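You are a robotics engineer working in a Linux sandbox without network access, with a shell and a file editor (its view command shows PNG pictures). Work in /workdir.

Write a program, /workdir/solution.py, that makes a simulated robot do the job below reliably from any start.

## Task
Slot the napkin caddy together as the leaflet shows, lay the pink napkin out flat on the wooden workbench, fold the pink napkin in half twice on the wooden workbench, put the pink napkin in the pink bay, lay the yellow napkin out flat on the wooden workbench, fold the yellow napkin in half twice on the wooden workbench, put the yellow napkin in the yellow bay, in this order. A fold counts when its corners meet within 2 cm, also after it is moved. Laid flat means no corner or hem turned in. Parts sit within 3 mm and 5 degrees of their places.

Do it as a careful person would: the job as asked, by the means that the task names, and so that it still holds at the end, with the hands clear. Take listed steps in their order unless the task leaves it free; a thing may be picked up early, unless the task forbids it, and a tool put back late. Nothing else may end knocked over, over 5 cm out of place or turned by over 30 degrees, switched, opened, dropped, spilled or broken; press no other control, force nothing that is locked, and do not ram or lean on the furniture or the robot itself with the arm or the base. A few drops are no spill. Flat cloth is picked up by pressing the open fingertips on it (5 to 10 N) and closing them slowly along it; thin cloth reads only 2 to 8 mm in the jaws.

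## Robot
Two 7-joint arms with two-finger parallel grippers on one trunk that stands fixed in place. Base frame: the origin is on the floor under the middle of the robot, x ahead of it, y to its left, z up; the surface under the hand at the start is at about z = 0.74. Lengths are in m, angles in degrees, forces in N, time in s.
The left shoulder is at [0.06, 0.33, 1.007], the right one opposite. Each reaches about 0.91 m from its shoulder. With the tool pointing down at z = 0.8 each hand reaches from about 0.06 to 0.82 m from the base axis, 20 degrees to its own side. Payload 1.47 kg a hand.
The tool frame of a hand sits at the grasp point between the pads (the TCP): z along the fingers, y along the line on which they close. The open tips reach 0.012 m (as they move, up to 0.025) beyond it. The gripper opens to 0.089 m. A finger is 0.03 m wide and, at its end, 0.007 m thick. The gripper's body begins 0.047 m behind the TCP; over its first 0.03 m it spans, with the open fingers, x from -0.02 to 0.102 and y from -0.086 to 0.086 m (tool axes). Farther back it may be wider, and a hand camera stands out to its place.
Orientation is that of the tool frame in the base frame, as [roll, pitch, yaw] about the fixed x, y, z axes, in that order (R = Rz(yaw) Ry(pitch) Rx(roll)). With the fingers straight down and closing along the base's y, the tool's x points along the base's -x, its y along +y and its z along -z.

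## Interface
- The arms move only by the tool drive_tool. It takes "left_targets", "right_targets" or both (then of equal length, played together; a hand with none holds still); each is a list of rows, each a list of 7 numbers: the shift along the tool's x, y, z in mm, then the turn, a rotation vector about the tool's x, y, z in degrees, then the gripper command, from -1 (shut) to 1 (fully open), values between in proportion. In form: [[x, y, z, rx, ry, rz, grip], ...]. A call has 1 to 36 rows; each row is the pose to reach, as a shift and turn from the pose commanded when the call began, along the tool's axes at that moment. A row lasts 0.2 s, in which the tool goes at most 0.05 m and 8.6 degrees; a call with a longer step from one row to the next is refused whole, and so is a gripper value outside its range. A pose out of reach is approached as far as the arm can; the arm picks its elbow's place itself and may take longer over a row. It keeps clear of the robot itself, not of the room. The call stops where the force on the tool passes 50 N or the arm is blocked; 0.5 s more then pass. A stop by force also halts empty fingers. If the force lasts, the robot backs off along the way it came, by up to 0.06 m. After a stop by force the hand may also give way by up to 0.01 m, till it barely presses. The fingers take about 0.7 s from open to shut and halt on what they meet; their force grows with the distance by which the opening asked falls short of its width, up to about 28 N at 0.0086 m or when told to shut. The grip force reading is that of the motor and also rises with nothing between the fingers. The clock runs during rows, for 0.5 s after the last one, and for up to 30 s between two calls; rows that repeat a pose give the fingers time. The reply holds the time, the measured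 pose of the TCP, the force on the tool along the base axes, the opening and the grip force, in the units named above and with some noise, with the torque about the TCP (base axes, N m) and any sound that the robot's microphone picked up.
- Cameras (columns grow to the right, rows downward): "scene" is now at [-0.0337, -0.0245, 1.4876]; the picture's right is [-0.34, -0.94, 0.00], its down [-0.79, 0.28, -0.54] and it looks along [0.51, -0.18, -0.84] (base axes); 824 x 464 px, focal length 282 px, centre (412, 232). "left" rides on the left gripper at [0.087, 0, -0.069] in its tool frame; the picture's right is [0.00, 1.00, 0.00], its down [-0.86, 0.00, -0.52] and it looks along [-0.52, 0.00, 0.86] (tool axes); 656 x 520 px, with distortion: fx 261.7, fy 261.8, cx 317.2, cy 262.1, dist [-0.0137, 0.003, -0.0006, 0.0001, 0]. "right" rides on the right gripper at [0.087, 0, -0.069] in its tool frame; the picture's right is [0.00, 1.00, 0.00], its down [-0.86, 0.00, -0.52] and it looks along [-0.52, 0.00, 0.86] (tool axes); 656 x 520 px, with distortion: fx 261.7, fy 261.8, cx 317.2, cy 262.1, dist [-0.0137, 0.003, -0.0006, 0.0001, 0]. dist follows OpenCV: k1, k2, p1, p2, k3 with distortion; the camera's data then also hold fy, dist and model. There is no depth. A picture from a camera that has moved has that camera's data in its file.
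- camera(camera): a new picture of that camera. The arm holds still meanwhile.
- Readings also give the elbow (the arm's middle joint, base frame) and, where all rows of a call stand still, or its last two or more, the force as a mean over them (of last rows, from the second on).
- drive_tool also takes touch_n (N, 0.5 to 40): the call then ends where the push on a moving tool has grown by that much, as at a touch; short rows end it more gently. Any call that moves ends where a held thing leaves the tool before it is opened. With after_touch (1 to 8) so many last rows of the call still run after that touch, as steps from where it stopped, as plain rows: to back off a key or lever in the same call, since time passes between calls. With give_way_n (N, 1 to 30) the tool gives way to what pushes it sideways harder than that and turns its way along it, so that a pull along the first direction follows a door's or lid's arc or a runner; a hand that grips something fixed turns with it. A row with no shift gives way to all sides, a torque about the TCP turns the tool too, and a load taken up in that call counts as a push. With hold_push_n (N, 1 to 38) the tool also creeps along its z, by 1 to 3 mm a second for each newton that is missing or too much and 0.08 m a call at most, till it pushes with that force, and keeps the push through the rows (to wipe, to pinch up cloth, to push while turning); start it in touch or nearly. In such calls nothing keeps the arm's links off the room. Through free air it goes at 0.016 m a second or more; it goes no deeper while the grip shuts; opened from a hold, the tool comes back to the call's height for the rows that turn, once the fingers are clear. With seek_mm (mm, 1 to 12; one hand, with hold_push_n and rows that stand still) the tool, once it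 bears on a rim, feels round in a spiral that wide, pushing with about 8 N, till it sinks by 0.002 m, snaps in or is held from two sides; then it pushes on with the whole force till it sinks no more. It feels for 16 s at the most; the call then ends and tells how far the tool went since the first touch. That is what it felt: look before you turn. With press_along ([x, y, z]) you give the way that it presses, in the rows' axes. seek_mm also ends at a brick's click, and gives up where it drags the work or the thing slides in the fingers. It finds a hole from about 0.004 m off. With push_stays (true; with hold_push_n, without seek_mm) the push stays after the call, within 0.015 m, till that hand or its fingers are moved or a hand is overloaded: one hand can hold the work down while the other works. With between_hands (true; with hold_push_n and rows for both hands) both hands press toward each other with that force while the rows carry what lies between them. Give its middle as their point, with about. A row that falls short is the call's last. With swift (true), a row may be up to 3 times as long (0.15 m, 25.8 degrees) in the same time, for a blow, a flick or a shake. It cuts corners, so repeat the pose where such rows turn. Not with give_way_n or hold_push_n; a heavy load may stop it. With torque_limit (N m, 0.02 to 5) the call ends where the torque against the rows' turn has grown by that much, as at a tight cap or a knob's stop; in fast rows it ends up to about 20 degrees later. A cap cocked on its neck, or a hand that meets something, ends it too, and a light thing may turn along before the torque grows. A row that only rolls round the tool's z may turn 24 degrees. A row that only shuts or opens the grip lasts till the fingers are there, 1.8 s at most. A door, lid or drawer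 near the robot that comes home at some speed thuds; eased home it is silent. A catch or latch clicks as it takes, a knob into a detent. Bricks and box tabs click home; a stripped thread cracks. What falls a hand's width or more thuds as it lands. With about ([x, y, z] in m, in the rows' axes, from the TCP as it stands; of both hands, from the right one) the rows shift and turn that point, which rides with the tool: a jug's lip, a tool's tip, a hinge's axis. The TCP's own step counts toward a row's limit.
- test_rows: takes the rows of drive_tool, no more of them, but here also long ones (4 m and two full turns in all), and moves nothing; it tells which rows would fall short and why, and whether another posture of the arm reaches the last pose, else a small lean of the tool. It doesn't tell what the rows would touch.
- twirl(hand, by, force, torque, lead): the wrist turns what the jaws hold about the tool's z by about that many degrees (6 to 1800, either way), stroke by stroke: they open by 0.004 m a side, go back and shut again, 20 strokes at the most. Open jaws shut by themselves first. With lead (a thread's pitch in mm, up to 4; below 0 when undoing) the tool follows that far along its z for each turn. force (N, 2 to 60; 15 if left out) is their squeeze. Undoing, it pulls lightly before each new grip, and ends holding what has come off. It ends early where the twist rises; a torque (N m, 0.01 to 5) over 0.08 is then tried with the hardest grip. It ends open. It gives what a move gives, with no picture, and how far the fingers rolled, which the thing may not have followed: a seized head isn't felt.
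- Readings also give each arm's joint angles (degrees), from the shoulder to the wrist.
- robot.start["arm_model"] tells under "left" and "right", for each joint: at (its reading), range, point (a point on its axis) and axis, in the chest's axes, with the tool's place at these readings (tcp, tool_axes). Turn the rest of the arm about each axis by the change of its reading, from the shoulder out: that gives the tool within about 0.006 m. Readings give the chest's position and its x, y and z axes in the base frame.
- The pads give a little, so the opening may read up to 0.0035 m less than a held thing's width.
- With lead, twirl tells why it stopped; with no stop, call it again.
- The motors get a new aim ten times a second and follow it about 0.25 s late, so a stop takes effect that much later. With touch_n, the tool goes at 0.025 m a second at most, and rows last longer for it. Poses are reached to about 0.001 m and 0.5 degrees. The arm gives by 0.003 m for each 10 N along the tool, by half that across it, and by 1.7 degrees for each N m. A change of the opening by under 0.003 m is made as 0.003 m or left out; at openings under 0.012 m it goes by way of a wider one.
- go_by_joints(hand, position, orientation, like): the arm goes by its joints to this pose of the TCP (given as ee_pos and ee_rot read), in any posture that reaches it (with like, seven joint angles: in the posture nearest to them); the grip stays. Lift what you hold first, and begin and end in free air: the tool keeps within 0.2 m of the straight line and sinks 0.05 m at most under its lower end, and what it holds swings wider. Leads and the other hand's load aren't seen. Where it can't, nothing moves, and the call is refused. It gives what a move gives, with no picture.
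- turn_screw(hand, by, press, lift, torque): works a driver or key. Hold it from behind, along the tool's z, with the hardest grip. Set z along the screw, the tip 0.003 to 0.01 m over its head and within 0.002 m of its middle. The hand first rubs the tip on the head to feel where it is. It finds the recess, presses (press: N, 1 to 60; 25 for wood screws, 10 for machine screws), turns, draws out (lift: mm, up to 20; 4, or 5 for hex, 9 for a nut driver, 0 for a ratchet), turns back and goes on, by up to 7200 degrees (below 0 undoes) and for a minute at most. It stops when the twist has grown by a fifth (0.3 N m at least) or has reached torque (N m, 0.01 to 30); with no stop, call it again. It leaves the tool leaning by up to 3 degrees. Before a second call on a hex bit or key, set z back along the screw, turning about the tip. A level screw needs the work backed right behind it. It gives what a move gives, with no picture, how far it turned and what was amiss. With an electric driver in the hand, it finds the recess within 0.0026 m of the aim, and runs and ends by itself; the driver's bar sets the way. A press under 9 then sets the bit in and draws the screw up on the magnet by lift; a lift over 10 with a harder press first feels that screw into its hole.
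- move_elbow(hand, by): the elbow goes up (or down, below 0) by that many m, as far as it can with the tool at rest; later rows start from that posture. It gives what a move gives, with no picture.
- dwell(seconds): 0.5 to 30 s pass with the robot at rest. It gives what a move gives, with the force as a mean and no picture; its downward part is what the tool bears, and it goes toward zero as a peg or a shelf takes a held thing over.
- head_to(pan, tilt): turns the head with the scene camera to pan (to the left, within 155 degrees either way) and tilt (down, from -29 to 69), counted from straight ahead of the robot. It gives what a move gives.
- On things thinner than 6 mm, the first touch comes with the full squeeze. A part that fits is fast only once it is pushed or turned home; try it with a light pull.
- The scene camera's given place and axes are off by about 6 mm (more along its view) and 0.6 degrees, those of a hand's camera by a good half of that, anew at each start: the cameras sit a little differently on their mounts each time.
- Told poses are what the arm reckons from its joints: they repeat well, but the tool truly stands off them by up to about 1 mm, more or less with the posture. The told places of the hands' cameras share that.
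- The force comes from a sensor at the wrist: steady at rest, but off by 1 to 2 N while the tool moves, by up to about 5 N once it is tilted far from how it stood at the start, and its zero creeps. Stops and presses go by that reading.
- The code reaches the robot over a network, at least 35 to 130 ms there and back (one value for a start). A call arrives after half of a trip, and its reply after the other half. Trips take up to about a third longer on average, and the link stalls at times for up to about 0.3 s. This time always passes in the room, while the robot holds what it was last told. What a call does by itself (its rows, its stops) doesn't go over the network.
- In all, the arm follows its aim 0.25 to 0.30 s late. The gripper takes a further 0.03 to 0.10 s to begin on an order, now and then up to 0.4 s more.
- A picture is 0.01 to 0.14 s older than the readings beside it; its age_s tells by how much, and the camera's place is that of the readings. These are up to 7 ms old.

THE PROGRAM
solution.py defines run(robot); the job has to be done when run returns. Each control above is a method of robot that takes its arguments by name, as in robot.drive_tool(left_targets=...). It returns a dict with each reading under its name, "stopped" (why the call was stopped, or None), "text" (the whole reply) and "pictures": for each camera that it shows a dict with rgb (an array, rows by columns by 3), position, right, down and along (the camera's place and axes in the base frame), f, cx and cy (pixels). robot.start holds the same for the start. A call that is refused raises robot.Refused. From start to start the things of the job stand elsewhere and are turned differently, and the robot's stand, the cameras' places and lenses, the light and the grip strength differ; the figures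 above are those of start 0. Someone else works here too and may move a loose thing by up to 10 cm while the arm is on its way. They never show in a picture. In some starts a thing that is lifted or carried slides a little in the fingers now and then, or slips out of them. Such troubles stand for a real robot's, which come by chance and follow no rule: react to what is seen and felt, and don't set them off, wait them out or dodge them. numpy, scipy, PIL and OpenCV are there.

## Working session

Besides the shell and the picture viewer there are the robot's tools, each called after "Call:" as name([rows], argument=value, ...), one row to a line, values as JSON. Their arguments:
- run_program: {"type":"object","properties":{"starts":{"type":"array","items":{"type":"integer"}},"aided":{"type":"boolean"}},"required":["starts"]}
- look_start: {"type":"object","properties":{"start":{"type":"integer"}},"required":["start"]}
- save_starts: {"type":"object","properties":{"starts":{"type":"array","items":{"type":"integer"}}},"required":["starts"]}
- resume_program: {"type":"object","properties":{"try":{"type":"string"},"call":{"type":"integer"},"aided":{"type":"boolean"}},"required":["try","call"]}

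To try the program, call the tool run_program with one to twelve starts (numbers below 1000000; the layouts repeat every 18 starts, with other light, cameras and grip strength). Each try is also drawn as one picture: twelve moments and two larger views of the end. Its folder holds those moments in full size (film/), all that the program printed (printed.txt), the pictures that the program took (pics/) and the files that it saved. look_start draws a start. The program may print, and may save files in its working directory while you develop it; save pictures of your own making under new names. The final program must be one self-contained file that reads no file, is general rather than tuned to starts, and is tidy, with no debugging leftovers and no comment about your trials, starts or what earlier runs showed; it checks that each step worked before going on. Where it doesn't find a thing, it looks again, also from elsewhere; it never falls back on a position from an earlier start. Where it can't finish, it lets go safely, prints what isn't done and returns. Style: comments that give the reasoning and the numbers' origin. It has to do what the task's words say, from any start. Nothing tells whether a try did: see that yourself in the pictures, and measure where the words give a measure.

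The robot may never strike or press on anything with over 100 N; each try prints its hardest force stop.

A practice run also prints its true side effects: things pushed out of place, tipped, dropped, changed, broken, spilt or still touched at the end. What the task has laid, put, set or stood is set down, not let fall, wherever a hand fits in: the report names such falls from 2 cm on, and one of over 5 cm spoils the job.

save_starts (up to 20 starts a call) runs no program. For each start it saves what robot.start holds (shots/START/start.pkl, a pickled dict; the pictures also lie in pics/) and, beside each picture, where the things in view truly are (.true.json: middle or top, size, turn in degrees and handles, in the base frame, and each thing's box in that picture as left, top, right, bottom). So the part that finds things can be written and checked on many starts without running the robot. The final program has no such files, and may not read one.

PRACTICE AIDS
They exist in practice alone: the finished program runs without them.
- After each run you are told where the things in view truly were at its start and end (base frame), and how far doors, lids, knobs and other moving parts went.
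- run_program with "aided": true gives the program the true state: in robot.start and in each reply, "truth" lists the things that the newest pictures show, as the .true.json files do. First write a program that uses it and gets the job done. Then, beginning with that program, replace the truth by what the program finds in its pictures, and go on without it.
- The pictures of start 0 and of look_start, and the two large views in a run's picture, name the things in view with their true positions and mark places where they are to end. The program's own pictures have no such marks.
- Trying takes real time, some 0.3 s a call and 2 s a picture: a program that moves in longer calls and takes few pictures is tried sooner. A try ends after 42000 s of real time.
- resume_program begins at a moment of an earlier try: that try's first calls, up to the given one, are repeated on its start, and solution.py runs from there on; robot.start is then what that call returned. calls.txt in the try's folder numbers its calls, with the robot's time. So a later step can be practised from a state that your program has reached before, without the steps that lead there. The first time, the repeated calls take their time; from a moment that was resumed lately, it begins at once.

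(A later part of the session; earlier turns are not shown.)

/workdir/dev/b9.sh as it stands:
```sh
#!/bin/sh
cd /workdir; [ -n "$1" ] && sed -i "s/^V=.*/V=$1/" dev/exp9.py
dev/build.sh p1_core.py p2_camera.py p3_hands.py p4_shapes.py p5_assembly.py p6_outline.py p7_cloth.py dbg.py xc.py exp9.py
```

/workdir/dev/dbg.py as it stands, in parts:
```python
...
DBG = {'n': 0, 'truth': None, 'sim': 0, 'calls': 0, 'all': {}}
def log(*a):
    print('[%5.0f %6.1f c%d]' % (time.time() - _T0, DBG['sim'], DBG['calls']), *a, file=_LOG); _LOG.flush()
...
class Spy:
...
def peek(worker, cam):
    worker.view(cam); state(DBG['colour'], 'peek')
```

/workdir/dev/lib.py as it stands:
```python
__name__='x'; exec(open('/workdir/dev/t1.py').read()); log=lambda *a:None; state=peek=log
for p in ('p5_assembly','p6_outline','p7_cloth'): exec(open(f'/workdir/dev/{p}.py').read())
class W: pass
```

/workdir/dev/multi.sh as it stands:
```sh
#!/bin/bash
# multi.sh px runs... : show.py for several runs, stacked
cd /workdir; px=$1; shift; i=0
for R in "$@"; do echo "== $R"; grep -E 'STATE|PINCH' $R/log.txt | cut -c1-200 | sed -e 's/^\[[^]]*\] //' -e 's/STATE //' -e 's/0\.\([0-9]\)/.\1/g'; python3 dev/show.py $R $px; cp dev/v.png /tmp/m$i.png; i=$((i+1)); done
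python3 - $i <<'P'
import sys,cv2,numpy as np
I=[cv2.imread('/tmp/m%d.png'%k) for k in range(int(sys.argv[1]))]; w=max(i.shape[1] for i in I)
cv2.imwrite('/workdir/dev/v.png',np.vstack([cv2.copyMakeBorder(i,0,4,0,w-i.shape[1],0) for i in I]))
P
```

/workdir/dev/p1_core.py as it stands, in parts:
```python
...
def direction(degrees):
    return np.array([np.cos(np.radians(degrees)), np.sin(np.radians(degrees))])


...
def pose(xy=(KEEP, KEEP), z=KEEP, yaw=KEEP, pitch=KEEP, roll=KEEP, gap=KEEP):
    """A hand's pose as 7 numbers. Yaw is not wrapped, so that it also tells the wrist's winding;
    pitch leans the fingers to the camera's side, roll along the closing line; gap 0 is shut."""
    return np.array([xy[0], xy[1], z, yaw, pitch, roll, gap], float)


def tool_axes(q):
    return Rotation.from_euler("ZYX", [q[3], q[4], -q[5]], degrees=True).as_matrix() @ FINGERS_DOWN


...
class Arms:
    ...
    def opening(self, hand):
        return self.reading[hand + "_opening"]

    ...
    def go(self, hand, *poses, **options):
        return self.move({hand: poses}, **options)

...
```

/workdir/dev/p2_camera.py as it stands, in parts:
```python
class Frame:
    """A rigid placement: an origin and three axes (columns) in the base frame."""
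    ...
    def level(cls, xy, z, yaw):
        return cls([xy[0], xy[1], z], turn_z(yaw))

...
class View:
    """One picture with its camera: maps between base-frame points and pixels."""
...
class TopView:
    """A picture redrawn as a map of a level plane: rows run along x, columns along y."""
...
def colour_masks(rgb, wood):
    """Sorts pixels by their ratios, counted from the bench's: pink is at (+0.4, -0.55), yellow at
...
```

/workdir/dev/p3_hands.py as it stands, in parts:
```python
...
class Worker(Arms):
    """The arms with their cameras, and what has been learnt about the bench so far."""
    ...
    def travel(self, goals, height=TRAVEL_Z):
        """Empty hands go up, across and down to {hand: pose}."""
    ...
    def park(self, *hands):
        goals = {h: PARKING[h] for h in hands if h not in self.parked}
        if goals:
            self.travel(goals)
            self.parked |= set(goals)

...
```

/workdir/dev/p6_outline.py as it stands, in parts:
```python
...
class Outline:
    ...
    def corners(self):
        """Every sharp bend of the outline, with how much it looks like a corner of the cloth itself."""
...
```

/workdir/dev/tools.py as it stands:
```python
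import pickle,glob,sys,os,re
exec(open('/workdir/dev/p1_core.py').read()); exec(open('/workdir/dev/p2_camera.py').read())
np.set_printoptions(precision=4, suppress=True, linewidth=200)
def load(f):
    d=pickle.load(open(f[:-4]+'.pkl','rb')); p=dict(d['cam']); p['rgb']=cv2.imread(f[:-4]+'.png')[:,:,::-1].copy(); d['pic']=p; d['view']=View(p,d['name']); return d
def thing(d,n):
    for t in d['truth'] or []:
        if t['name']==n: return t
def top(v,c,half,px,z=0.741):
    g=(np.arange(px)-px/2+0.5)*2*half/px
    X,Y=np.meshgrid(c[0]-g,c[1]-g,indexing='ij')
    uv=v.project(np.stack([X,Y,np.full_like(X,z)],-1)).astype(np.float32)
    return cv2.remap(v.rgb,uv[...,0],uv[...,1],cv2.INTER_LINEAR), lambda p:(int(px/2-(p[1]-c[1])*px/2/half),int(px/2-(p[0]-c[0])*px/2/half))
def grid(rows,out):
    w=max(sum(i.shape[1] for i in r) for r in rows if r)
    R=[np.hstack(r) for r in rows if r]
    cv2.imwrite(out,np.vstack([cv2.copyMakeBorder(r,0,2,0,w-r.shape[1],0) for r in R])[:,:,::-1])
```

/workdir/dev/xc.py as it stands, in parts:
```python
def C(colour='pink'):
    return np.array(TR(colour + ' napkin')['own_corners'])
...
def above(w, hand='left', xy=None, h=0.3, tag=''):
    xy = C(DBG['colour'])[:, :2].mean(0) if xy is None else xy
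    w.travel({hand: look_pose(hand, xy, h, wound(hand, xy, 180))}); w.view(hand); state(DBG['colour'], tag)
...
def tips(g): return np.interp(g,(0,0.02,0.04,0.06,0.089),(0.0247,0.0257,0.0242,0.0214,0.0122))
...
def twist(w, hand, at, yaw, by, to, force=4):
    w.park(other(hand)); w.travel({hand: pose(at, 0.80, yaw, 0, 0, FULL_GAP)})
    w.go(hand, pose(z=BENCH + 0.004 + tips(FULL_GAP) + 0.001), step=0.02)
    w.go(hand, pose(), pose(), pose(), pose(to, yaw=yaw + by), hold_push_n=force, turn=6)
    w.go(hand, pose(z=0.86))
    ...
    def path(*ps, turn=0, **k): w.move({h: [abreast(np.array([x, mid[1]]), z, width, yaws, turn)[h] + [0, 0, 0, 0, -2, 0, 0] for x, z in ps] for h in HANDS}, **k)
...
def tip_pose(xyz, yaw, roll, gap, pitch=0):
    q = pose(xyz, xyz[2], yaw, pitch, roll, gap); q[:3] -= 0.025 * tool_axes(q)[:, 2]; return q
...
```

Call:
resume_program(try="040_start68", call=65, aided=true)

```text
start 68: the program ran to its end; ended at 162 s after 32 calls; force stops 0; side effects: none; picture: runs/041_start68/film.png
truly, at the start (base frame, m): caddy side middle [0.517, -0.445, 0.762], turned -89.0 degrees; caddy side middle [0.517, -0.395, 0.762], turned 91.0 degrees; caddy end board middle [0.648, 0.022, 0.776], turned -103.0 degrees; caddy end board middle [0.706, 0.008, 0.776], turned -103.0 degrees; caddy divider middle [0.765, -0.005, 0.796], turned -103.0 degrees; pink napkin middle [0.451, 0.324, 0.758], its own corners [[0.44, 0.317, 0.744], [0.382, 0.256, 0.751], [0.488, 0.257, 0.741], [0.531, 0.432, 0.741]], 36% lying open; wooden workbench top [0.698, -0.31, 0.74], turned -90.0 degrees; pink bay top [0.439, -0.24, 0.748], turned -90.0 degrees; yellow napkin middle [0.725, 0.288, 0.755], its own corners [[0.774, 0.382, 0.755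], [0.74, 0.326, 0.741], [0.639, 0.191, 0.741], [0.768, 0.342, 0.785]], 25% lying open; yellow bay top [0.606, -0.24, 0.748], turned -90.0 degrees; napkin caddy middle [0.523, -0.24, 0.756], turned -90.0 degrees; narrow tray middle [0.517, -0.42, 0.747], turned -89.0 degrees; board tray middle [0.706, 0.008, 0.751], turned -103.0 degrees
truly, at the end (base frame, m): caddy side middle [0.517, -0.445, 0.762], turned -89.0 degrees; caddy side middle [0.517, -0.395, 0.762], turned 91.0 degrees; caddy end board middle [0.648, 0.022, 0.776], turned -103.0 degrees; caddy divider middle [0.765, -0.005, 0.796], turned -103.0 degrees; pink napkin middle [0.365, 0.007, 0.748], its own corners [[0.388, -0.005, 0.741], [0.382, -0.147, 0.741], [0.359, -0.011, 0.741], [0.385, 0.17, 0.741]], 57% lying open; wooden workbench top [0.698, -0.31, 0.74], turned -90.0 degrees; pink bay top [0.439, -0.24, 0.748], turned -90.0 degrees; yellow napkin middle [0.725, 0.288, 0.755], its own corners [[0.774, 0.382, 0.755], [0.74, 0.326, 0.741], [0.639, 0.191, 0.741], [0.768, 0.342, 0.785]], 25% lying open; yellow bay top [0.606, -0.24, 0.748], turned -90.0 degrees; board tray middle [0.706, 0.008, 0.751], turned -103.0 degrees; napkin caddy middle [0.523, -0.24, 0.756], turned -90.0 degrees
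```

```bash
cd /workdir; dev/multi.sh 300 runs/041_start68; grep -n 'short\|stop' runs/041_start68/log.txt | cut -c1-250
```

```text
== runs/041_start68
SLID open .55 top .774 d [141, 137, 178, 172, 32, 313] [[.391, -.006, .741], [.382, -.147, .741], [.359, -.011, .741], [.38, .166, .741]] 
PINCH .0 2.9
peek open .55 top .774 d [141, 137, 178, 172, 32, 313] [[.391, -.006, .741], [.382, -.147, .741], [.359, -.011, .741], [.38, .166, .741]] 
peek open .55 top .774 d [141, 137, 178, 172, 32, 313] [[.391, -.006, .741], [.382, -.147, .741], [.359, -.011, .741], [.38, .166, .741]] 
peek open .57 top .772 d [142, 137, 183, 174, 29, 316] [[.388, -.005, .741], [.382, -.147, .741], [.359, -.011, .741], [.392, .169, .741]] 
MOVED open .57 top .772 d [142, 137, 182, 175, 29, 317] [[.388, -.005, .741], [.382, -.147, .741], [.359, -.011, .741], [.385, .17, .741]] 
end side open .57 top .772 d [142, 137, 182, 175, 29, 317] [[.388, -.005, .741], [.382, -.147, .741], [.359, -.011, .741], [.385, .17, .741]] 
```

View /workdir/dev/v.png

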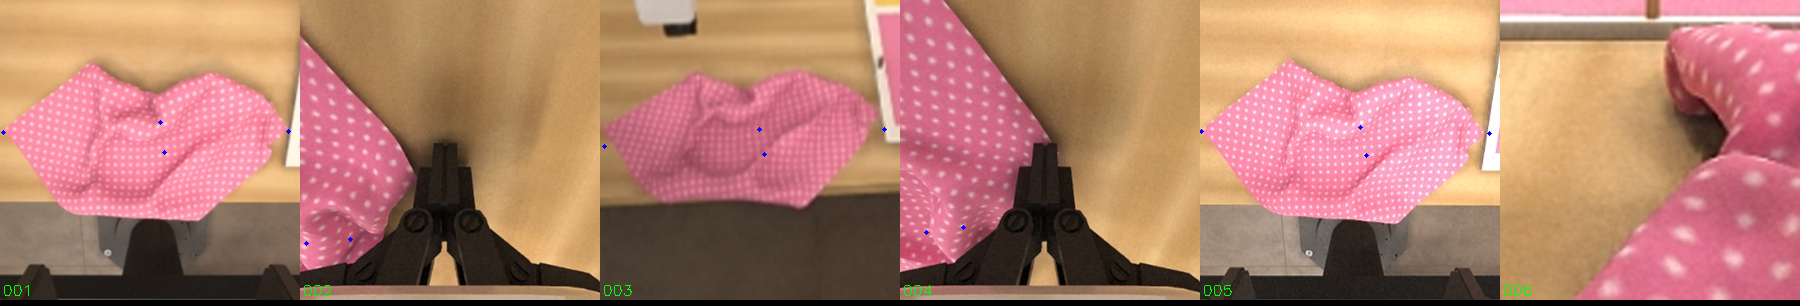

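```bash
cd /workdir; tail -2 runs/040_start68/calls.txt | cut -c1-150
```

```text
168 300.1 s drive_tool
169 300.3 s camera
```

Call:
resume_program(try="040_start68", call=169, aided=true)

```text
start 68: the program ran to its end; ended at 353 s after 32 calls; force stops 0; side effects: none; picture: runs/042_start68/film.png
truly, at the start (base frame, m): caddy side middle [0.517, -0.445, 0.762], turned -89.0 degrees; caddy side middle [0.517, -0.395, 0.762], turned 91.0 degrees; caddy end board middle [0.648, 0.022, 0.776], turned -103.0 degrees; caddy end board middle [0.706, 0.008, 0.776], turned -103.0 degrees; caddy divider middle [0.765, -0.005, 0.796], turned -103.0 degrees; pink napkin middle [0.451, 0.324, 0.758], its own corners [[0.44, 0.317, 0.744], [0.382, 0.256, 0.751], [0.488, 0.257, 0.741], [0.531, 0.432, 0.741]], 36% lying open; wooden workbench top [0.698, -0.31, 0.74], turned -90.0 degrees; pink bay top [0.439, -0.24, 0.748], turned -90.0 degrees; yellow napkin middle [0.725, 0.288, 0.755], its own corners [[0.774, 0.382, 0.755], [0.74, 0.326, 0.741], [0.639, 0.191, 0.741], [0.768, 0.342, 0.785]], 25% lying open; yellow bay top [0.606, -0.24, 0.748], turned -90.0 degrees; napkin caddy middle [0.523, -0.24, 0.756], turned -90.0 degrees; narrow tray middle [0.517, -0.42, 0.747], turned -89.0 degrees; board tray middle [0.706, 0.008, 0.751], turned -103.0 degrees
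truly, at the end (base frame, m): caddy side middle [0.517, -0.445, 0.762], turned -89.0 degrees; caddy side middle [0.517, -0.395, 0.762], turned 91.0 degrees; caddy end board middle [0.648, 0.022, 0.776], turned -103.0 degrees; caddy divider middle [0.765, -0.005, 0.796], turned -103.0 degrees; pink napkin middle [0.4, 0.079, 0.749], its own corners [[0.362, -0.013, 0.743], [0.348, 0.09, 0.742], [0.354, 0.078, 0.741], [0.368, -0.006, 0.755]], 30% lying open; wooden workbench top [0.698, -0.31, 0.74], turned -90.0 degrees; pink bay top [0.439, -0.24, 0.748], turned -90.0 degrees; yellow napkin middle [0.725, 0.288, 0.755], its own corners [[0.774, 0.382, 0.755], [0.74, 0.326, 0.741], [0.639, 0.191, 0.741], [0.768, 0.342, 0.785]], 25% lying open; yellow bay top [0.606, -0.24, 0.748], turned -90.0 degrees; board tray middle [0.706, 0.008, 0.751], turned -103.0 degrees; napkin caddy middle [0.523, -0.24, 0.756], turned -90.0 degrees
```

```bash
cd /workdir; dev/multi.sh 300 runs/042_start68; grep -n 'short\|stop' runs/042_start68/log.txt | cut -c1-250
```

```text
== runs/042_start68
SLID open .26 top .757 d [5, 1, 17, 13, 5, 17] [[.355, -.012, .746], [.354, -.008, .742], [.354, -.009, .741], [.362, -.01, .757]] 
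PINCH .0024 28.0
peek open .24 top .769 d [5, 1, 15, 11, 6, 15] [[.354, -.01, .746], [.353, -.006, .742], [.354, -.006, .741], [.359, -.007, .756]] 
peek open .11 top .92 d [114, 3, 113, 13, 113, 113] [[.371, -.006, .803], [.368, .09, .741], [.371, .089, .741], [.361, .0, .81]] 
peek open .27 top .772 d [103, 13, 86, 15, 91, 98] [[.362, -.013, .743], [.348, .09, .742], [.354, .078, .741], [.368, -.006, .755]] 
MOVED open .3 top .771 d [103, 13, 86, 15, 91, 98] [[.362, -.013, .743], [.348, .09, .742], [.354, .078, .741], [.368, -.006, .755]] 
end side open .3 top .771 d [103, 13, 86, 15, 91, 98] [[.362, -.013, .743], [.348, .09, .742], [.354, .078, .741], [.368, -.006, .755]] 
```

View /workdir/dev/v.png

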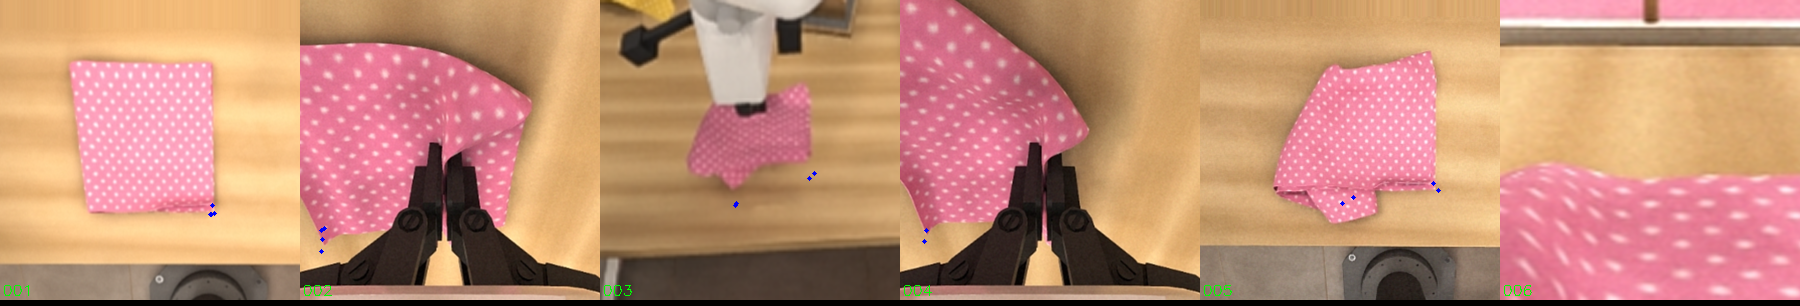

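```bash
cd /workdir
python3 - <<'E'
import sys; sys.path.insert(0,'dev')
from lib import *
import pickle
d=pickle.load(open('runs/042_start68/v001.pkl','rb')); p=dict(d['cam'],rgb=cv2.imread('runs/042_start68/v001.png')[:,:,::-1].copy()); v=View(p,'left')
t=TopView(v,(0.33,0.05),np.array([0.1,0.15]),0.74); m=colour_masks(t.rgb,t.wood); print([t.grid[m['wood'][:,j].argmax(),j,0] for j in (20,100,200,280)], [t.grid[m['pink'][:,j].argmax(),j,0] for j in (120,180)])
E
cat >> dev/xc.py <<'E'
def scoop(w, hand, at, out, yaw, tilt, deep=0.021, gap=0.07):
    # at: point 4 mm off the bench's edge; out: away from the bench
    O = np.array([*out, 0.0]); G = np.array([*at, 0.741]); up = -np.cos(np.radians(tilt)) * O + [0, 0, np.sin(np.radians(tilt))]
    roll = tilt * np.sign(direction(yaw - 90) @ -O[:2])
    def low(p, g):
        q = pose(p, p[2], yaw, 0, roll, g); q[:3] += g / 2 * up - tips(g) * tool_axes(q)[:, 2]; return q
    back = low(G + 0.02 * O - [0, 0, deep], gap)
    w.travel({hand: pose(back, 0.88, *back[3:])}); w.go(hand, back, step=0.03); w.go(hand, low(G - [0, 0, deep], gap), step=0.01); peek(w, hand)
    w.go(hand, low(G + [0, 0, 0.003], gap), step=0.008); peek(w, hand)
    w.go(hand, *[low(G + [0, 0, 0.003], g) for g in (0.055, 0.04, 0.027, 0.014, 0, 0)]); log('PINCH', w.opening(hand)); peek(w, hand)
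    return roll
E
cat > dev/exp9.py <<'E'
V=1
def run(robot):
    robot=Spy(robot); w=Worker(robot); DBG['colour']='pink'; w.parked={'right'}; w.caddy=Frame.level((0.523,-0.24),0.748,0); edge=0.308; ye=0.459
    w.go('left',pose(z=0.9,pitch=0)); c=C()[:,:2].mean(0); mid=c+[0.062,0.062]
    twist(w,'left',mid,270,-90,[edge-0.022+0.062,0.05]); above(w,tag='SLID'); c=C()[:,:2].mean(0)
    w.park('left'); tilt={1:35,2:25}[V]
    roll=scoop(w,'right',[edge-0.004,c[1]-0.05],np.array([-1.,0]),-90,tilt,gap={1:0.07,2:0.085}[V])
    y=w.aim['right'][1]
    w.go('right',*[tip_pose([x,y,z],-90,r*roll,0) for x,z,r in ((edge+0.01,0.78,1),(edge+0.04,0.83,.5),(edge+0.08,0.88,0),(edge+0.08,0.9,0))],step=0.025); peek(w,'right'); peek(w,'scene')
    w.go('right',tip_pose([0.44,-0.06,0.9],0,0,0),step=0.025); peek(w,'right')
    w.go('right',*[tip_pose([0.44,yy,z],0,r,0) for yy,z,r in ((-0.11,0.85,0),(-0.17,0.815,-10),(-0.23,0.785,-20),(-0.285,0.762,-20))],step=0.025); peek(w,'right')
    w.go('right',pose(gap=0.014),pose(gap=0.028),pose(z=0.86),step=0.02); above(w,'right',tag='MOVED')
E
dev/b9.sh 1
```

```text
[np.float64(0.29900000000000004), np.float64(0.30000000000000004), np.float64(0.30000000000000004), np.float64(0.30000000000000004)] [np.float64(0.356), np.float64(0.356)]
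```

Call:
resume_program(try="040_start68", call=169, aided=true)

```text
start 68: the program ran to its end; ended at 361 s after 36 calls; force stops 0; side effects: none; picture: runs/043_start68/film.png
truly, at the start (base frame, m): caddy side middle [0.517, -0.445, 0.762], turned -89.0 degrees; caddy side middle [0.517, -0.395, 0.762], turned 91.0 degrees; caddy end board middle [0.648, 0.022, 0.776], turned -103.0 degrees; caddy end board middle [0.706, 0.008, 0.776], turned -103.0 degrees; caddy divider middle [0.765, -0.005, 0.796], turned -103.0 degrees; pink napkin middle [0.451, 0.324, 0.758], its own corners [[0.44, 0.317, 0.744], [0.382, 0.256, 0.751], [0.488, 0.257, 0.741], [0.531, 0.432, 0.741]], 36% lying open; wooden workbench top [0.698, -0.31, 0.74], turned -90.0 degrees; pink bay top [0.439, -0.24, 0.748], turned -90.0 degrees; yellow napkin middle [0.725, 0.288, 0.755], its own corners [[0.774, 0.382, 0.755], [0.74, 0.326, 0.741], [0.639, 0.191, 0.741], [0.768, 0.342, 0.785]], 25% lying open; yellow bay top [0.606, -0.24, 0.748], turned -90.0 degrees; napkin caddy middle [0.523, -0.24, 0.756], turned -90.0 degrees; narrow tray middle [0.517, -0.42, 0.747], turned -89.0 degrees; board tray middle [0.706, 0.008, 0.751], turned -103.0 degrees
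truly, at the end (base frame, m): caddy side middle [0.517, -0.445, 0.762], turned -89.0 degrees; caddy side middle [0.517, -0.395, 0.762], turned 91.0 degrees; caddy end board middle [0.648, 0.022, 0.776], turned -103.0 degrees; caddy end board middle [0.706, 0.008, 0.776], turned -103.0 degrees; caddy divider middle [0.765, -0.005, 0.796], turned -103.0 degrees; pink napkin middle [0.449, -0.245, 0.751], its own corners [[0.389, -0.307, 0.752], [0.389, -0.305, 0.749], [0.39, -0.307, 0.749], [0.392, -0.3, 0.765]], 24% lying open; wooden workbench top [0.698, -0.31, 0.74], turned -90.0 degrees; pink bay top [0.439, -0.24, 0.748], turned -90.0 degrees; yellow napkin middle [0.725, 0.288, 0.755], its own corners [[0.774, 0.382, 0.755], [0.74, 0.326, 0.741], [0.639, 0.191, 0.741], [0.768, 0.342, 0.785]], 25% lying open; yellow bay top [0.606, -0.24, 0.748], turned -90.0 degrees; napkin caddy middle [0.523, -0.24, 0.756], turned -90.0 degrees; narrow tray middle [0.517, -0.42, 0.747], turned -89.0 degrees
```

```bash
cd /workdir; dev/multi.sh 300 runs/043_start68; grep -n 'short\|stop' runs/043_start68/log.txt | cut -c1-250
```

```text
== runs/043_start68
SLID open .26 top .756 d [4, 1, 18, 14, 4, 17] [[.284, .112, .743], [.287, .113, .74], [.286, .113, .739], [.287, .106, .756]] 
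peek open .26 top .756 d [5, 2, 18, 14, 4, 17] [[.284, .112, .743], [.288, .113, .74], [.286, .113, .739], [.288, .106, .756]] 
peek open .24 top .77 d [3, 2, 12, 9, 3, 11] [[.3, .111, .763], [.302, .111, .76], [.3, .112, .76], [.307, .11, .77]] 
PINCH .0031
peek open .24 top .761 d [5, 1, 13, 8, 5, 13] [[.291, .113, .754], [.291, .111, .749], [.29, .112, .749], [.296, .112, .761]] 
peek open .06 top .915 d [11, 1, 24, 14, 12, 23] [[.398, .111, .914], [.387, .112, .912], [.386, .112, .912], [.408, .101, .911]] 
peek open .07 top .915 d [12, 1, 23, 13, 13, 23] [[.399, .111, .915], [.387, .113, .912], [.386, .112, .911], [.407, .101, .912]] 
peek open .06 top .916 d [16, 1, 27, 12, 16, 26] [[.394, -.045, .916], [.389, -.06, .912], [.39, -.061, .913], [.4, -.036, .91]] 
peek open .23 top .779 d [9, 2, 16, 7, 10, 14] [[.39, -.289, .779], [.39, -.295, .772], [.392, -.296, .772], [.388, -.282, .779]] 
MOVED open .24 top .765 d [3, 2, 17, 15, 3, 17] [[.389, -.307, .752], [.389, -.305, .749], [.39, -.307, .749], [.392, -.3, .765]] 
```

View /workdir/dev/v.png

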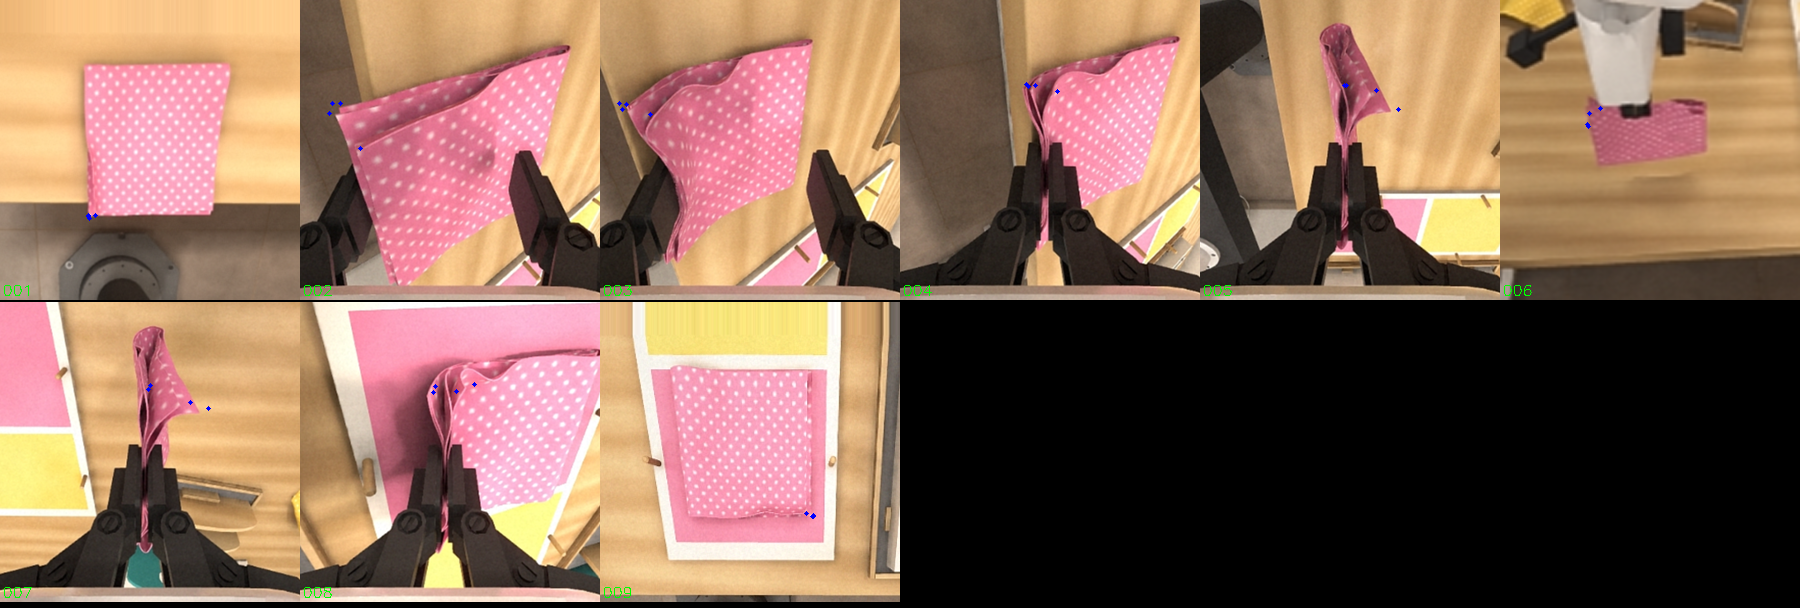

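```bash
cd /workdir; grep -E 'c(1[5-9]|2[0-9])\]' runs/043_start68/log.txt | grep -v 'STATE\|pic' | cut -c1-160; cat dev/p4_shapes.py | head -120
```

```text
[   80  331.7 c15]     r[0.3022, 0.0607, 0.8803][145.2, 0.1, 90.0] F[0.4, 0.0, 0.6] o0.0697 j7=20 
[   84  333.4 c16]     r[0.3026, 0.0618, 0.755][145.1, 0.0, 90.0] F[0.6, 0.1, 0.6] o0.0697 j7=47 
[   88  334.4 c17]     r[0.3178, 0.0601, 0.7546][145.8, 0.3, 90.2] F[-6.1, -1.7, 2.7] o0.0707 j7=44 
[   96  335.6 c18]     r[0.3182, 0.0601, 0.7547][145.4, 0.2, 90.0] F[-11.4, -5.9, 6.2] o0.0721 j7=45 
[  113  337.8 c20]     r[0.3187, 0.0609, 0.7717][145.2, -0.4, 90.3] F[-14.1, 0.1, -11.4] o0.0728 j7=43 
[  120  338.9 c21]     r[0.3341, 0.0626, 0.7877][143.7, -0.3, 89.4] F[0.7, 0.1, 0.4] o0.0697 j7=41 
[  135  340.9 c23]     r[0.2897, 0.0604, 0.7645][144.6, 0.1, 90.1] F[1.3, 0.2, 3.1] o0.0031 j7=47 
[  135  340.9 c23] PINCH 0.0031
[  162  343.8 c25]     r[0.3873, 0.0612, 0.9242][-180.0, -0.1, 89.9] F[0.2, 0.0, 0.0] o0.0031 j7=-32 
[  195  347.5 c28]     r[0.4399, -0.0602, 0.9246][-180.0, 0.0, -179.8] F[0.1, 0.0, 0.5] o0.0031 j7=-143 


# Sizes of the caddy's parts and trays, measured on close pictures. Each thing's frame lies in the
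# middle of its underside, with x along its length; the base's x points from the pink bay to the yellow.
BASE_Z = BENCH + 0.008      # top of the base, on which the parts end up
TRAY_Z = BENCH + 0.006      # floors of the trays
BAY_X = 0.0835              # bay middles, dowels and holes lie this far from the middle
SIDE_Y = 0.087              # a side's middle plane, from the base's axis
DOWEL_HEIGHT = 0.022        # where a dowel's tip has its full width
END_X = 0.167               # the end grooves
BOARD_PITCH = 0.06          # spacing of the boards in their tray

# Weights of red, green and blue that make a thing brighter than what lies round it.
CONTRAST = {"pink": (1, -1, 0), "yellow": (0.5, 0.5, -1), "white": (0, 0.5, 0.5), "grey": (-1, 0, 1),
            "teal": (-1, 1, 0), "wood on grey": (1, 0, -1), "wood on pink": (-1, 2, -1)}


def box(x, y, half_x, half_y):
    return np.array([x, y]) + np.array([[-1, -1], [1, -1], [1, 1], [-1, 1]]) * [half_x, half_y]


def edge(corners, height, contrast, spacing=0.004, closed=True):
    """Rows of (point, tangent, contrast weights) along a line that has the thing on its left."""
    ends = np.roll(corners, -1, 0) if closed else corners[1:]
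    rows = []
    for a, b in zip(corners, ends):
        count = max(1, int(np.linalg.norm(b - a) / spacing))
        for t in (np.arange(count) + 1) / (count + 1):
            x, y = a + t * (b - a)
            rows.append([x, y, height(x) if callable(height) else height, *unit(b - a), 0, *CONTRAST[contrast]])
    return np.array(rows)


class Shape:
    """How a thing looks from above: coloured patches to search for, and edges to measure by."""

    def __init__(self, name, z, edges, patches=(), top=0.0, height=0.0, thickness=0.0):
        self.name, self.z, self.edges = name, z, np.vstack(edges)
        self.patches, self.top = patches, top
        self.height, self.thickness = height, thickness


def side_shape():
    """A side with its grooves toward +y: 362 x 12 x 32 mm, grooves 9 x 7 mm, holes of 6.8 mm."""
    inner = [[x + dx, y] for x in (END_X, 0, -END_X) for dx, y in ((0.0045, 0.006), (0.0045, -0.001), (-0.0045, -0.001), (-0.0045, 0.006))]
    outline = np.array([[-0.181, -0.006], [0.181, -0.006], [0.181, 0.006], *inner, [-0.181, 0.006]])
    holes = [[x, 0] + 0.00345 * direction(np.arange(360, 0, -22.5)).T for x in (-BAY_X, BAY_X)]
    grooves = [edge(np.array(inner[k:k + 4]), 0.032, "white", 0.0015, closed=False) for k in (0, 4, 8)]
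    patches = [(("white",), box(0, 0, 0.18, 0.005), 1.0), (("white",), box(0, 0.022, 0.17, 0.005), -0.3),
               (("white",), box(0, -0.022, 0.17, 0.005), -0.3),
               (("white",), box(0.195, 0, 0.01, 0.005), -0.2), (("white",), box(-0.195, 0, 0.01, 0.005), -0.2),
               (("pink", "yellow"), box(0, 0, 0.17, 0.02), -2.0)]
    return Shape("side", TRAY_Z, [edge(outline, 0.032, "white"), *grooves, *(edge(h, 0.032, "white") for h in holes)],
                 patches, top=0.032, height=0.032, thickness=0.012)


def board_shape(name, height, contrast, in_tray=False):
    """A board of 175 x 8 mm whose top is an elliptic arch that drops by 24 mm to the ends.
    In the tray its ends are lost against the rim, so the floor's edges stand in for them."""
    def arch(x):
        return height - 0.024 * (1 - np.sqrt(max(1 - (x / 0.0875) ** 2, 0)))

    def both(start, stop, *style):
        return [edge(np.array([start, stop]) * s, *style, closed=False) for s in (1, -1)]
    faces = both([-0.082, -0.004], [0.082, -0.004], arch, contrast, 0.003)
    if in_tray:
        ends = both([0.094, -0.022], [0.094, 0.022], 0, "grey", 0.003)
    else:
        ends = both([0.0875, -0.003], [0.0875, 0.003], height - 0.024, contrast, 0.0006)
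    patches = [(("teal",), box(0, 0, 0.08, 0.02), 1.0)]         # only the divider is ever searched for by itself
    return Shape(name, TRAY_Z, faces + ends, patches, 0.05, height, 0.008)


BASE = Shape("caddy", BASE_Z,
             [edge(box(-BAY_X, 0, 0.078, 0.081), 0, "pink"), edge(box(BAY_X, 0, 0.078, 0.081), 0, "yellow")],
             [(("pink",), box(-BAY_X, 0, 0.076, 0.079), 0.5), (("yellow",), box(BAY_X, 0, 0.076, 0.079), 0.5),
              (("pink", "yellow"), box(0, 0.095, 0.17, 0.01), -0.2), (("pink", "yellow"), box(0, -0.095, 0.17, 0.01), -0.2)])
SIDE = side_shape()
DIVIDER = board_shape("divider", 0.1, "teal", in_tray=True)
END_BOARD = board_shape("end board", 0.06, "wood on grey", in_tray=True)
# The tray's x runs from the first end board to the divider; the boards stand across it.
BOARD_TRAY = Shape("board tray", TRAY_Z,
                   [edge(box(0, 0, 0.084, 0.094), 0, "grey")],
                   [(("grey", "teal"), box(0, 0, 0.082, 0.094), 0.8), (("teal",), box(0.072, 0, 0.012, 0.085), 0.4),
                    (("grey",), box(-0.095, 0, 0.01, 0.1), -0.3), (("grey", "teal"), box(-0.02, 0.107, 0.07, 0.01), -0.3),
                    (("grey", "teal"), box(-0.02, -0.107, 0.07, 0.01), -0.3)])


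def search(view, shape, centre, half, cell=0.004):
    """Slides and turns a shape's patches over a top view. Returns the best level frame and its score."""
    top = TopView(view, centre, half, shape.z + shape.top, cell)
    masks = colour_masks(top.rgb, top.wood)
    layers = [(np.any([masks[c] for c in colours], 0) & top.seen).astype(np.float32) for colours, _, _ in shape.patches]
    size = int(0.22 / cell)

    def best_at(yaw):
        score = 0
        for layer, (_, corners, weight) in zip(layers, shape.patches):
            kernel = np.zeros((2 * size + 1, 2 * size + 1), np.uint8)
            cells = corners @ turn_z(yaw)[:2, :2].T / cell + size
            cv2.fillPoly(kernel, [np.round(cells[:, ::-1] * 16).astype(np.int32)], 1, shift=4)
            score = score + weight * cv2.filter2D(layer, -1, kernel.astype(np.float32) / kernel.sum(), borderType=cv2.BORDER_CONSTANT)
        where = np.unravel_index(score.argmax(), score.shape)
        return score[where], yaw, top.place(where)

    rough = max(map(best_at, np.arange(-180, 180, 6.0)), key=lambda found: found[0])
    score, yaw, xy = max(map(best_at, rough[1] + np.arange(-4, 4.5, 1.0)), key=lambda found: found[0])
    return Frame.level(xy, shape.z, yaw), score


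def edge_hits(view, shape, frame, reach):
    """Looks across each of a shape's edge points, within reach (m), for the sharpest fall in contrast.
    Returns the points that have one, the pixels where it is, and the edge's normals there."""
    points = frame.out(shape.edges[:, :3])
    pixels = view.project(points)
    along = view.project(points + 0.001 * shape.edges[:, 3:6] @ frame.axes.T) - pixels
    normals = along[:, ::-1] * [-1, 1] / (np.linalg.norm(along, axis=1, keepdims=True) + 1e-9)
    span = np.clip(reach * view.lens[0, 0] / np.linalg.norm(points - view.frame.origin, axis=1), 1.5, 29)
    steps = np.arange(-30, 30.1, 0.2)
    probe = (pixels[:, None] + steps[:, None] * normals[:, None]).astype(np.float32)
```

```bash
cd /workdir
python3 - <<'E'
import pickle,numpy as np,json
for n in range(18):
    T={}
    for cam in ('scene','left','right'):
        j=json.load(open(f'shots/{n}/pics/000_{cam}.true.json')); j=j if isinstance(j,list) else [v for v in j.values() if isinstance(v,list)][0]
        for t in j: T[t['name']]=t
    g=lambda k:np.round((T[k].get('centre') or T[k].get('top'))[:2],2).tolist() if k in T else None
    b=T['wooden workbench']['top']
    print(n,'x0 %.2f left %.2f'%(b[0]-.398,b[1]+.768),'pbay',g('pink bay'),'ybay',g('yellow bay'),'yaw',T.get('napkin caddy',{}).get('yaw'),'tray',g('board tray'),'pink',g('pink napkin'),'yel',g('yellow napkin'))
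E
ls runs | grep ^017; cat dev/sheet.py; python3 dev/sheet.py 200 pink left $(ls -d runs/017_*)
```

```text
0 x0 0.25 left 0.31 pbay [0.39, -0.39] ybay [0.56, -0.39] yaw -90.0 tray [0.67, -0.14] pink [0.44, 0.22] yel [0.67, 0.17]
1 x0 0.25 left 0.41 pbay [0.39, -0.29] ybay [0.56, -0.29] yaw -90.0 tray [0.64, -0.06] pink [0.4, 0.22] yel [0.62, 0.24]
2 x0 0.25 left 0.56 pbay [0.39, -0.14] ybay [0.56, -0.14] yaw -90.0 tray None pink [0.42, 0.41] yel [0.63, 0.36]
3 x0 0.30 left 0.56 pbay [0.44, -0.14] ybay [0.61, -0.14] yaw -90.0 tray [0.68, 0.11] pink [0.47, 0.44] yel [0.67, 0.36]
4 x0 0.25 left 0.41 pbay [0.45, -0.25] ybay [0.62, -0.26] yaw -92.0 tray [0.65, -0.03] pink [0.42, 0.32] yel [0.65, 0.24]
5 x0 0.25 left 0.41 pbay [0.39, -0.29] ybay [0.56, -0.29] yaw -90.0 tray [0.62, -0.03] pink [0.4, 0.31] yel [0.67, 0.2]
6 x0 0.25 left 0.41 pbay [0.39, -0.29] ybay [0.56, -0.29] yaw -90.0 tray [0.66, -0.04] pink [0.4, 0.31] yel [0.63, 0.22]
7 x0 0.25 left 0.46 pbay [0.39, -0.24] ybay [0.56, -0.24] yaw -90.0 tray None pink [0.36, 0.36] yel [0.63, 0.29]
8 x0 0.20 left 0.46 pbay [0.32, -0.21] ybay [0.48, -0.22] yaw -95.0 tray [0.58, 0.03] pink [0.34, 0.35] yel [0.58, 0.25]
9 x0 0.20 left 0.46 pbay [0.47, -0.23] ybay [0.64, -0.22] yaw -88.0 tray [0.62, 0.0] pink [0.35, 0.28] yel [0.57, 0.24]
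10 x0 0.20 left 0.46 pbay [0.34, -0.24] ybay [0.51, -0.24] yaw -90.0 tray [0.61, 0.0] pink [0.34, 0.29] yel [0.61, 0.26]
11 x0 0.20 left 0.41 pbay [0.48, -0.28] ybay [0.32, -0.29] yaw 93.0 tray [0.63, -0.03] pink [0.28, 0.27] yel [0.48, 0.23]
12 x0 0.20 left 0.26 pbay [0.37, -0.4] ybay [0.53, -0.43] yaw -102.0 tray [0.6, -0.17] pink [0.38, 0.08] yel [0.57, 0.12]
13 x0 0.25 left 0.51 pbay [0.39, -0.19] ybay [0.56, -0.19] yaw -90.0 tray [0.65, 0.04] pink [0.36, 0.4] yel [0.61, 0.36]
14 x0 0.30 left 0.46 pbay [0.44, -0.24] ybay [0.61, -0.24] yaw -90.0 tray [0.71, 0.01] pink [0.45, 0.32] yel [0.72, 0.29]
15 x0 0.25 left 0.41 pbay [0.39, -0.29] ybay [0.56, -0.29] yaw -90.0 tray [0.63, -0.04] pink [0.38, 0.24] yel [0.62, 0.28]
16 x0 0.20 left 0.46 pbay [0.34, -0.24] ybay [0.51, -0.24] yaw -90.0 tray [0.6, -0.01] pink [0.34, 0.33] yel [0.54, 0.32]
17 x0 0.20 left 0.46 pbay [0.34, -0.24] ybay [0.51, -0.24] yaw -90.0 tray [0.61, 0.01] pink [0.35, 0.3] yel [0.6, 0.27]
017_start54
017_start55
017_start56
017_start59
017_start62
017_start65
017_start66
017_start68
exec(open('/workdir/dev/tools.py').read())
# sheet.py px name cams runs...
px=int(sys.argv[1]); name=sys.argv[2]+' napkin'; cams=sys.argv[3].split(','); rows=[]
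for r in sys.argv[4:]:
    rng=None
    if '@' in r: r,x=r.split('@'); rng=list(map(int,x.split('-')))
    row=[]
    for f in sorted(glob.glob(r+'/v*.png')):
        if rng and not rng[0]<=int(f[-7:-4])<=rng[1]: continue
        d=load(f); T=thing(d,name)
        if d['name'] not in cams or T is None: continue
        v=d['view']
        if T['top_z']>0.83:
            u=v.project(T['centre']); h=int(0.22*v.lens[0,0]/np.linalg.norm(v.frame.origin-T['centre']))
            im=cv2.resize(cv2.getRectSubPix(v.rgb,(2*h,2*h),tuple(map(float,u))),(px,px)); to=lambda p:tuple(int(a) for a in (v.project(p)-u+h)*px/2/h)
        else: im,to=top(v,T['centre'],0.2,px)
        for i,c in enumerate(T['own_corners']): cv2.circle(im,to(c),2,(0,0,255),-1); cv2.putText(im,str(i),to(c),0,0.4,(0,0,255),1)
        cv2.putText(im,r.split('start')[-1]+' '+f[-7:-4]+' %.2f'%T['lies_open'],(2,12),0,0.45,(0,255,0),1)
        row.append(im)
    n=1800//px
    rows+=[row[i:i+n] for i in range(0,len(row),n)]
grid(rows,'/workdir/dev/v.png')
```

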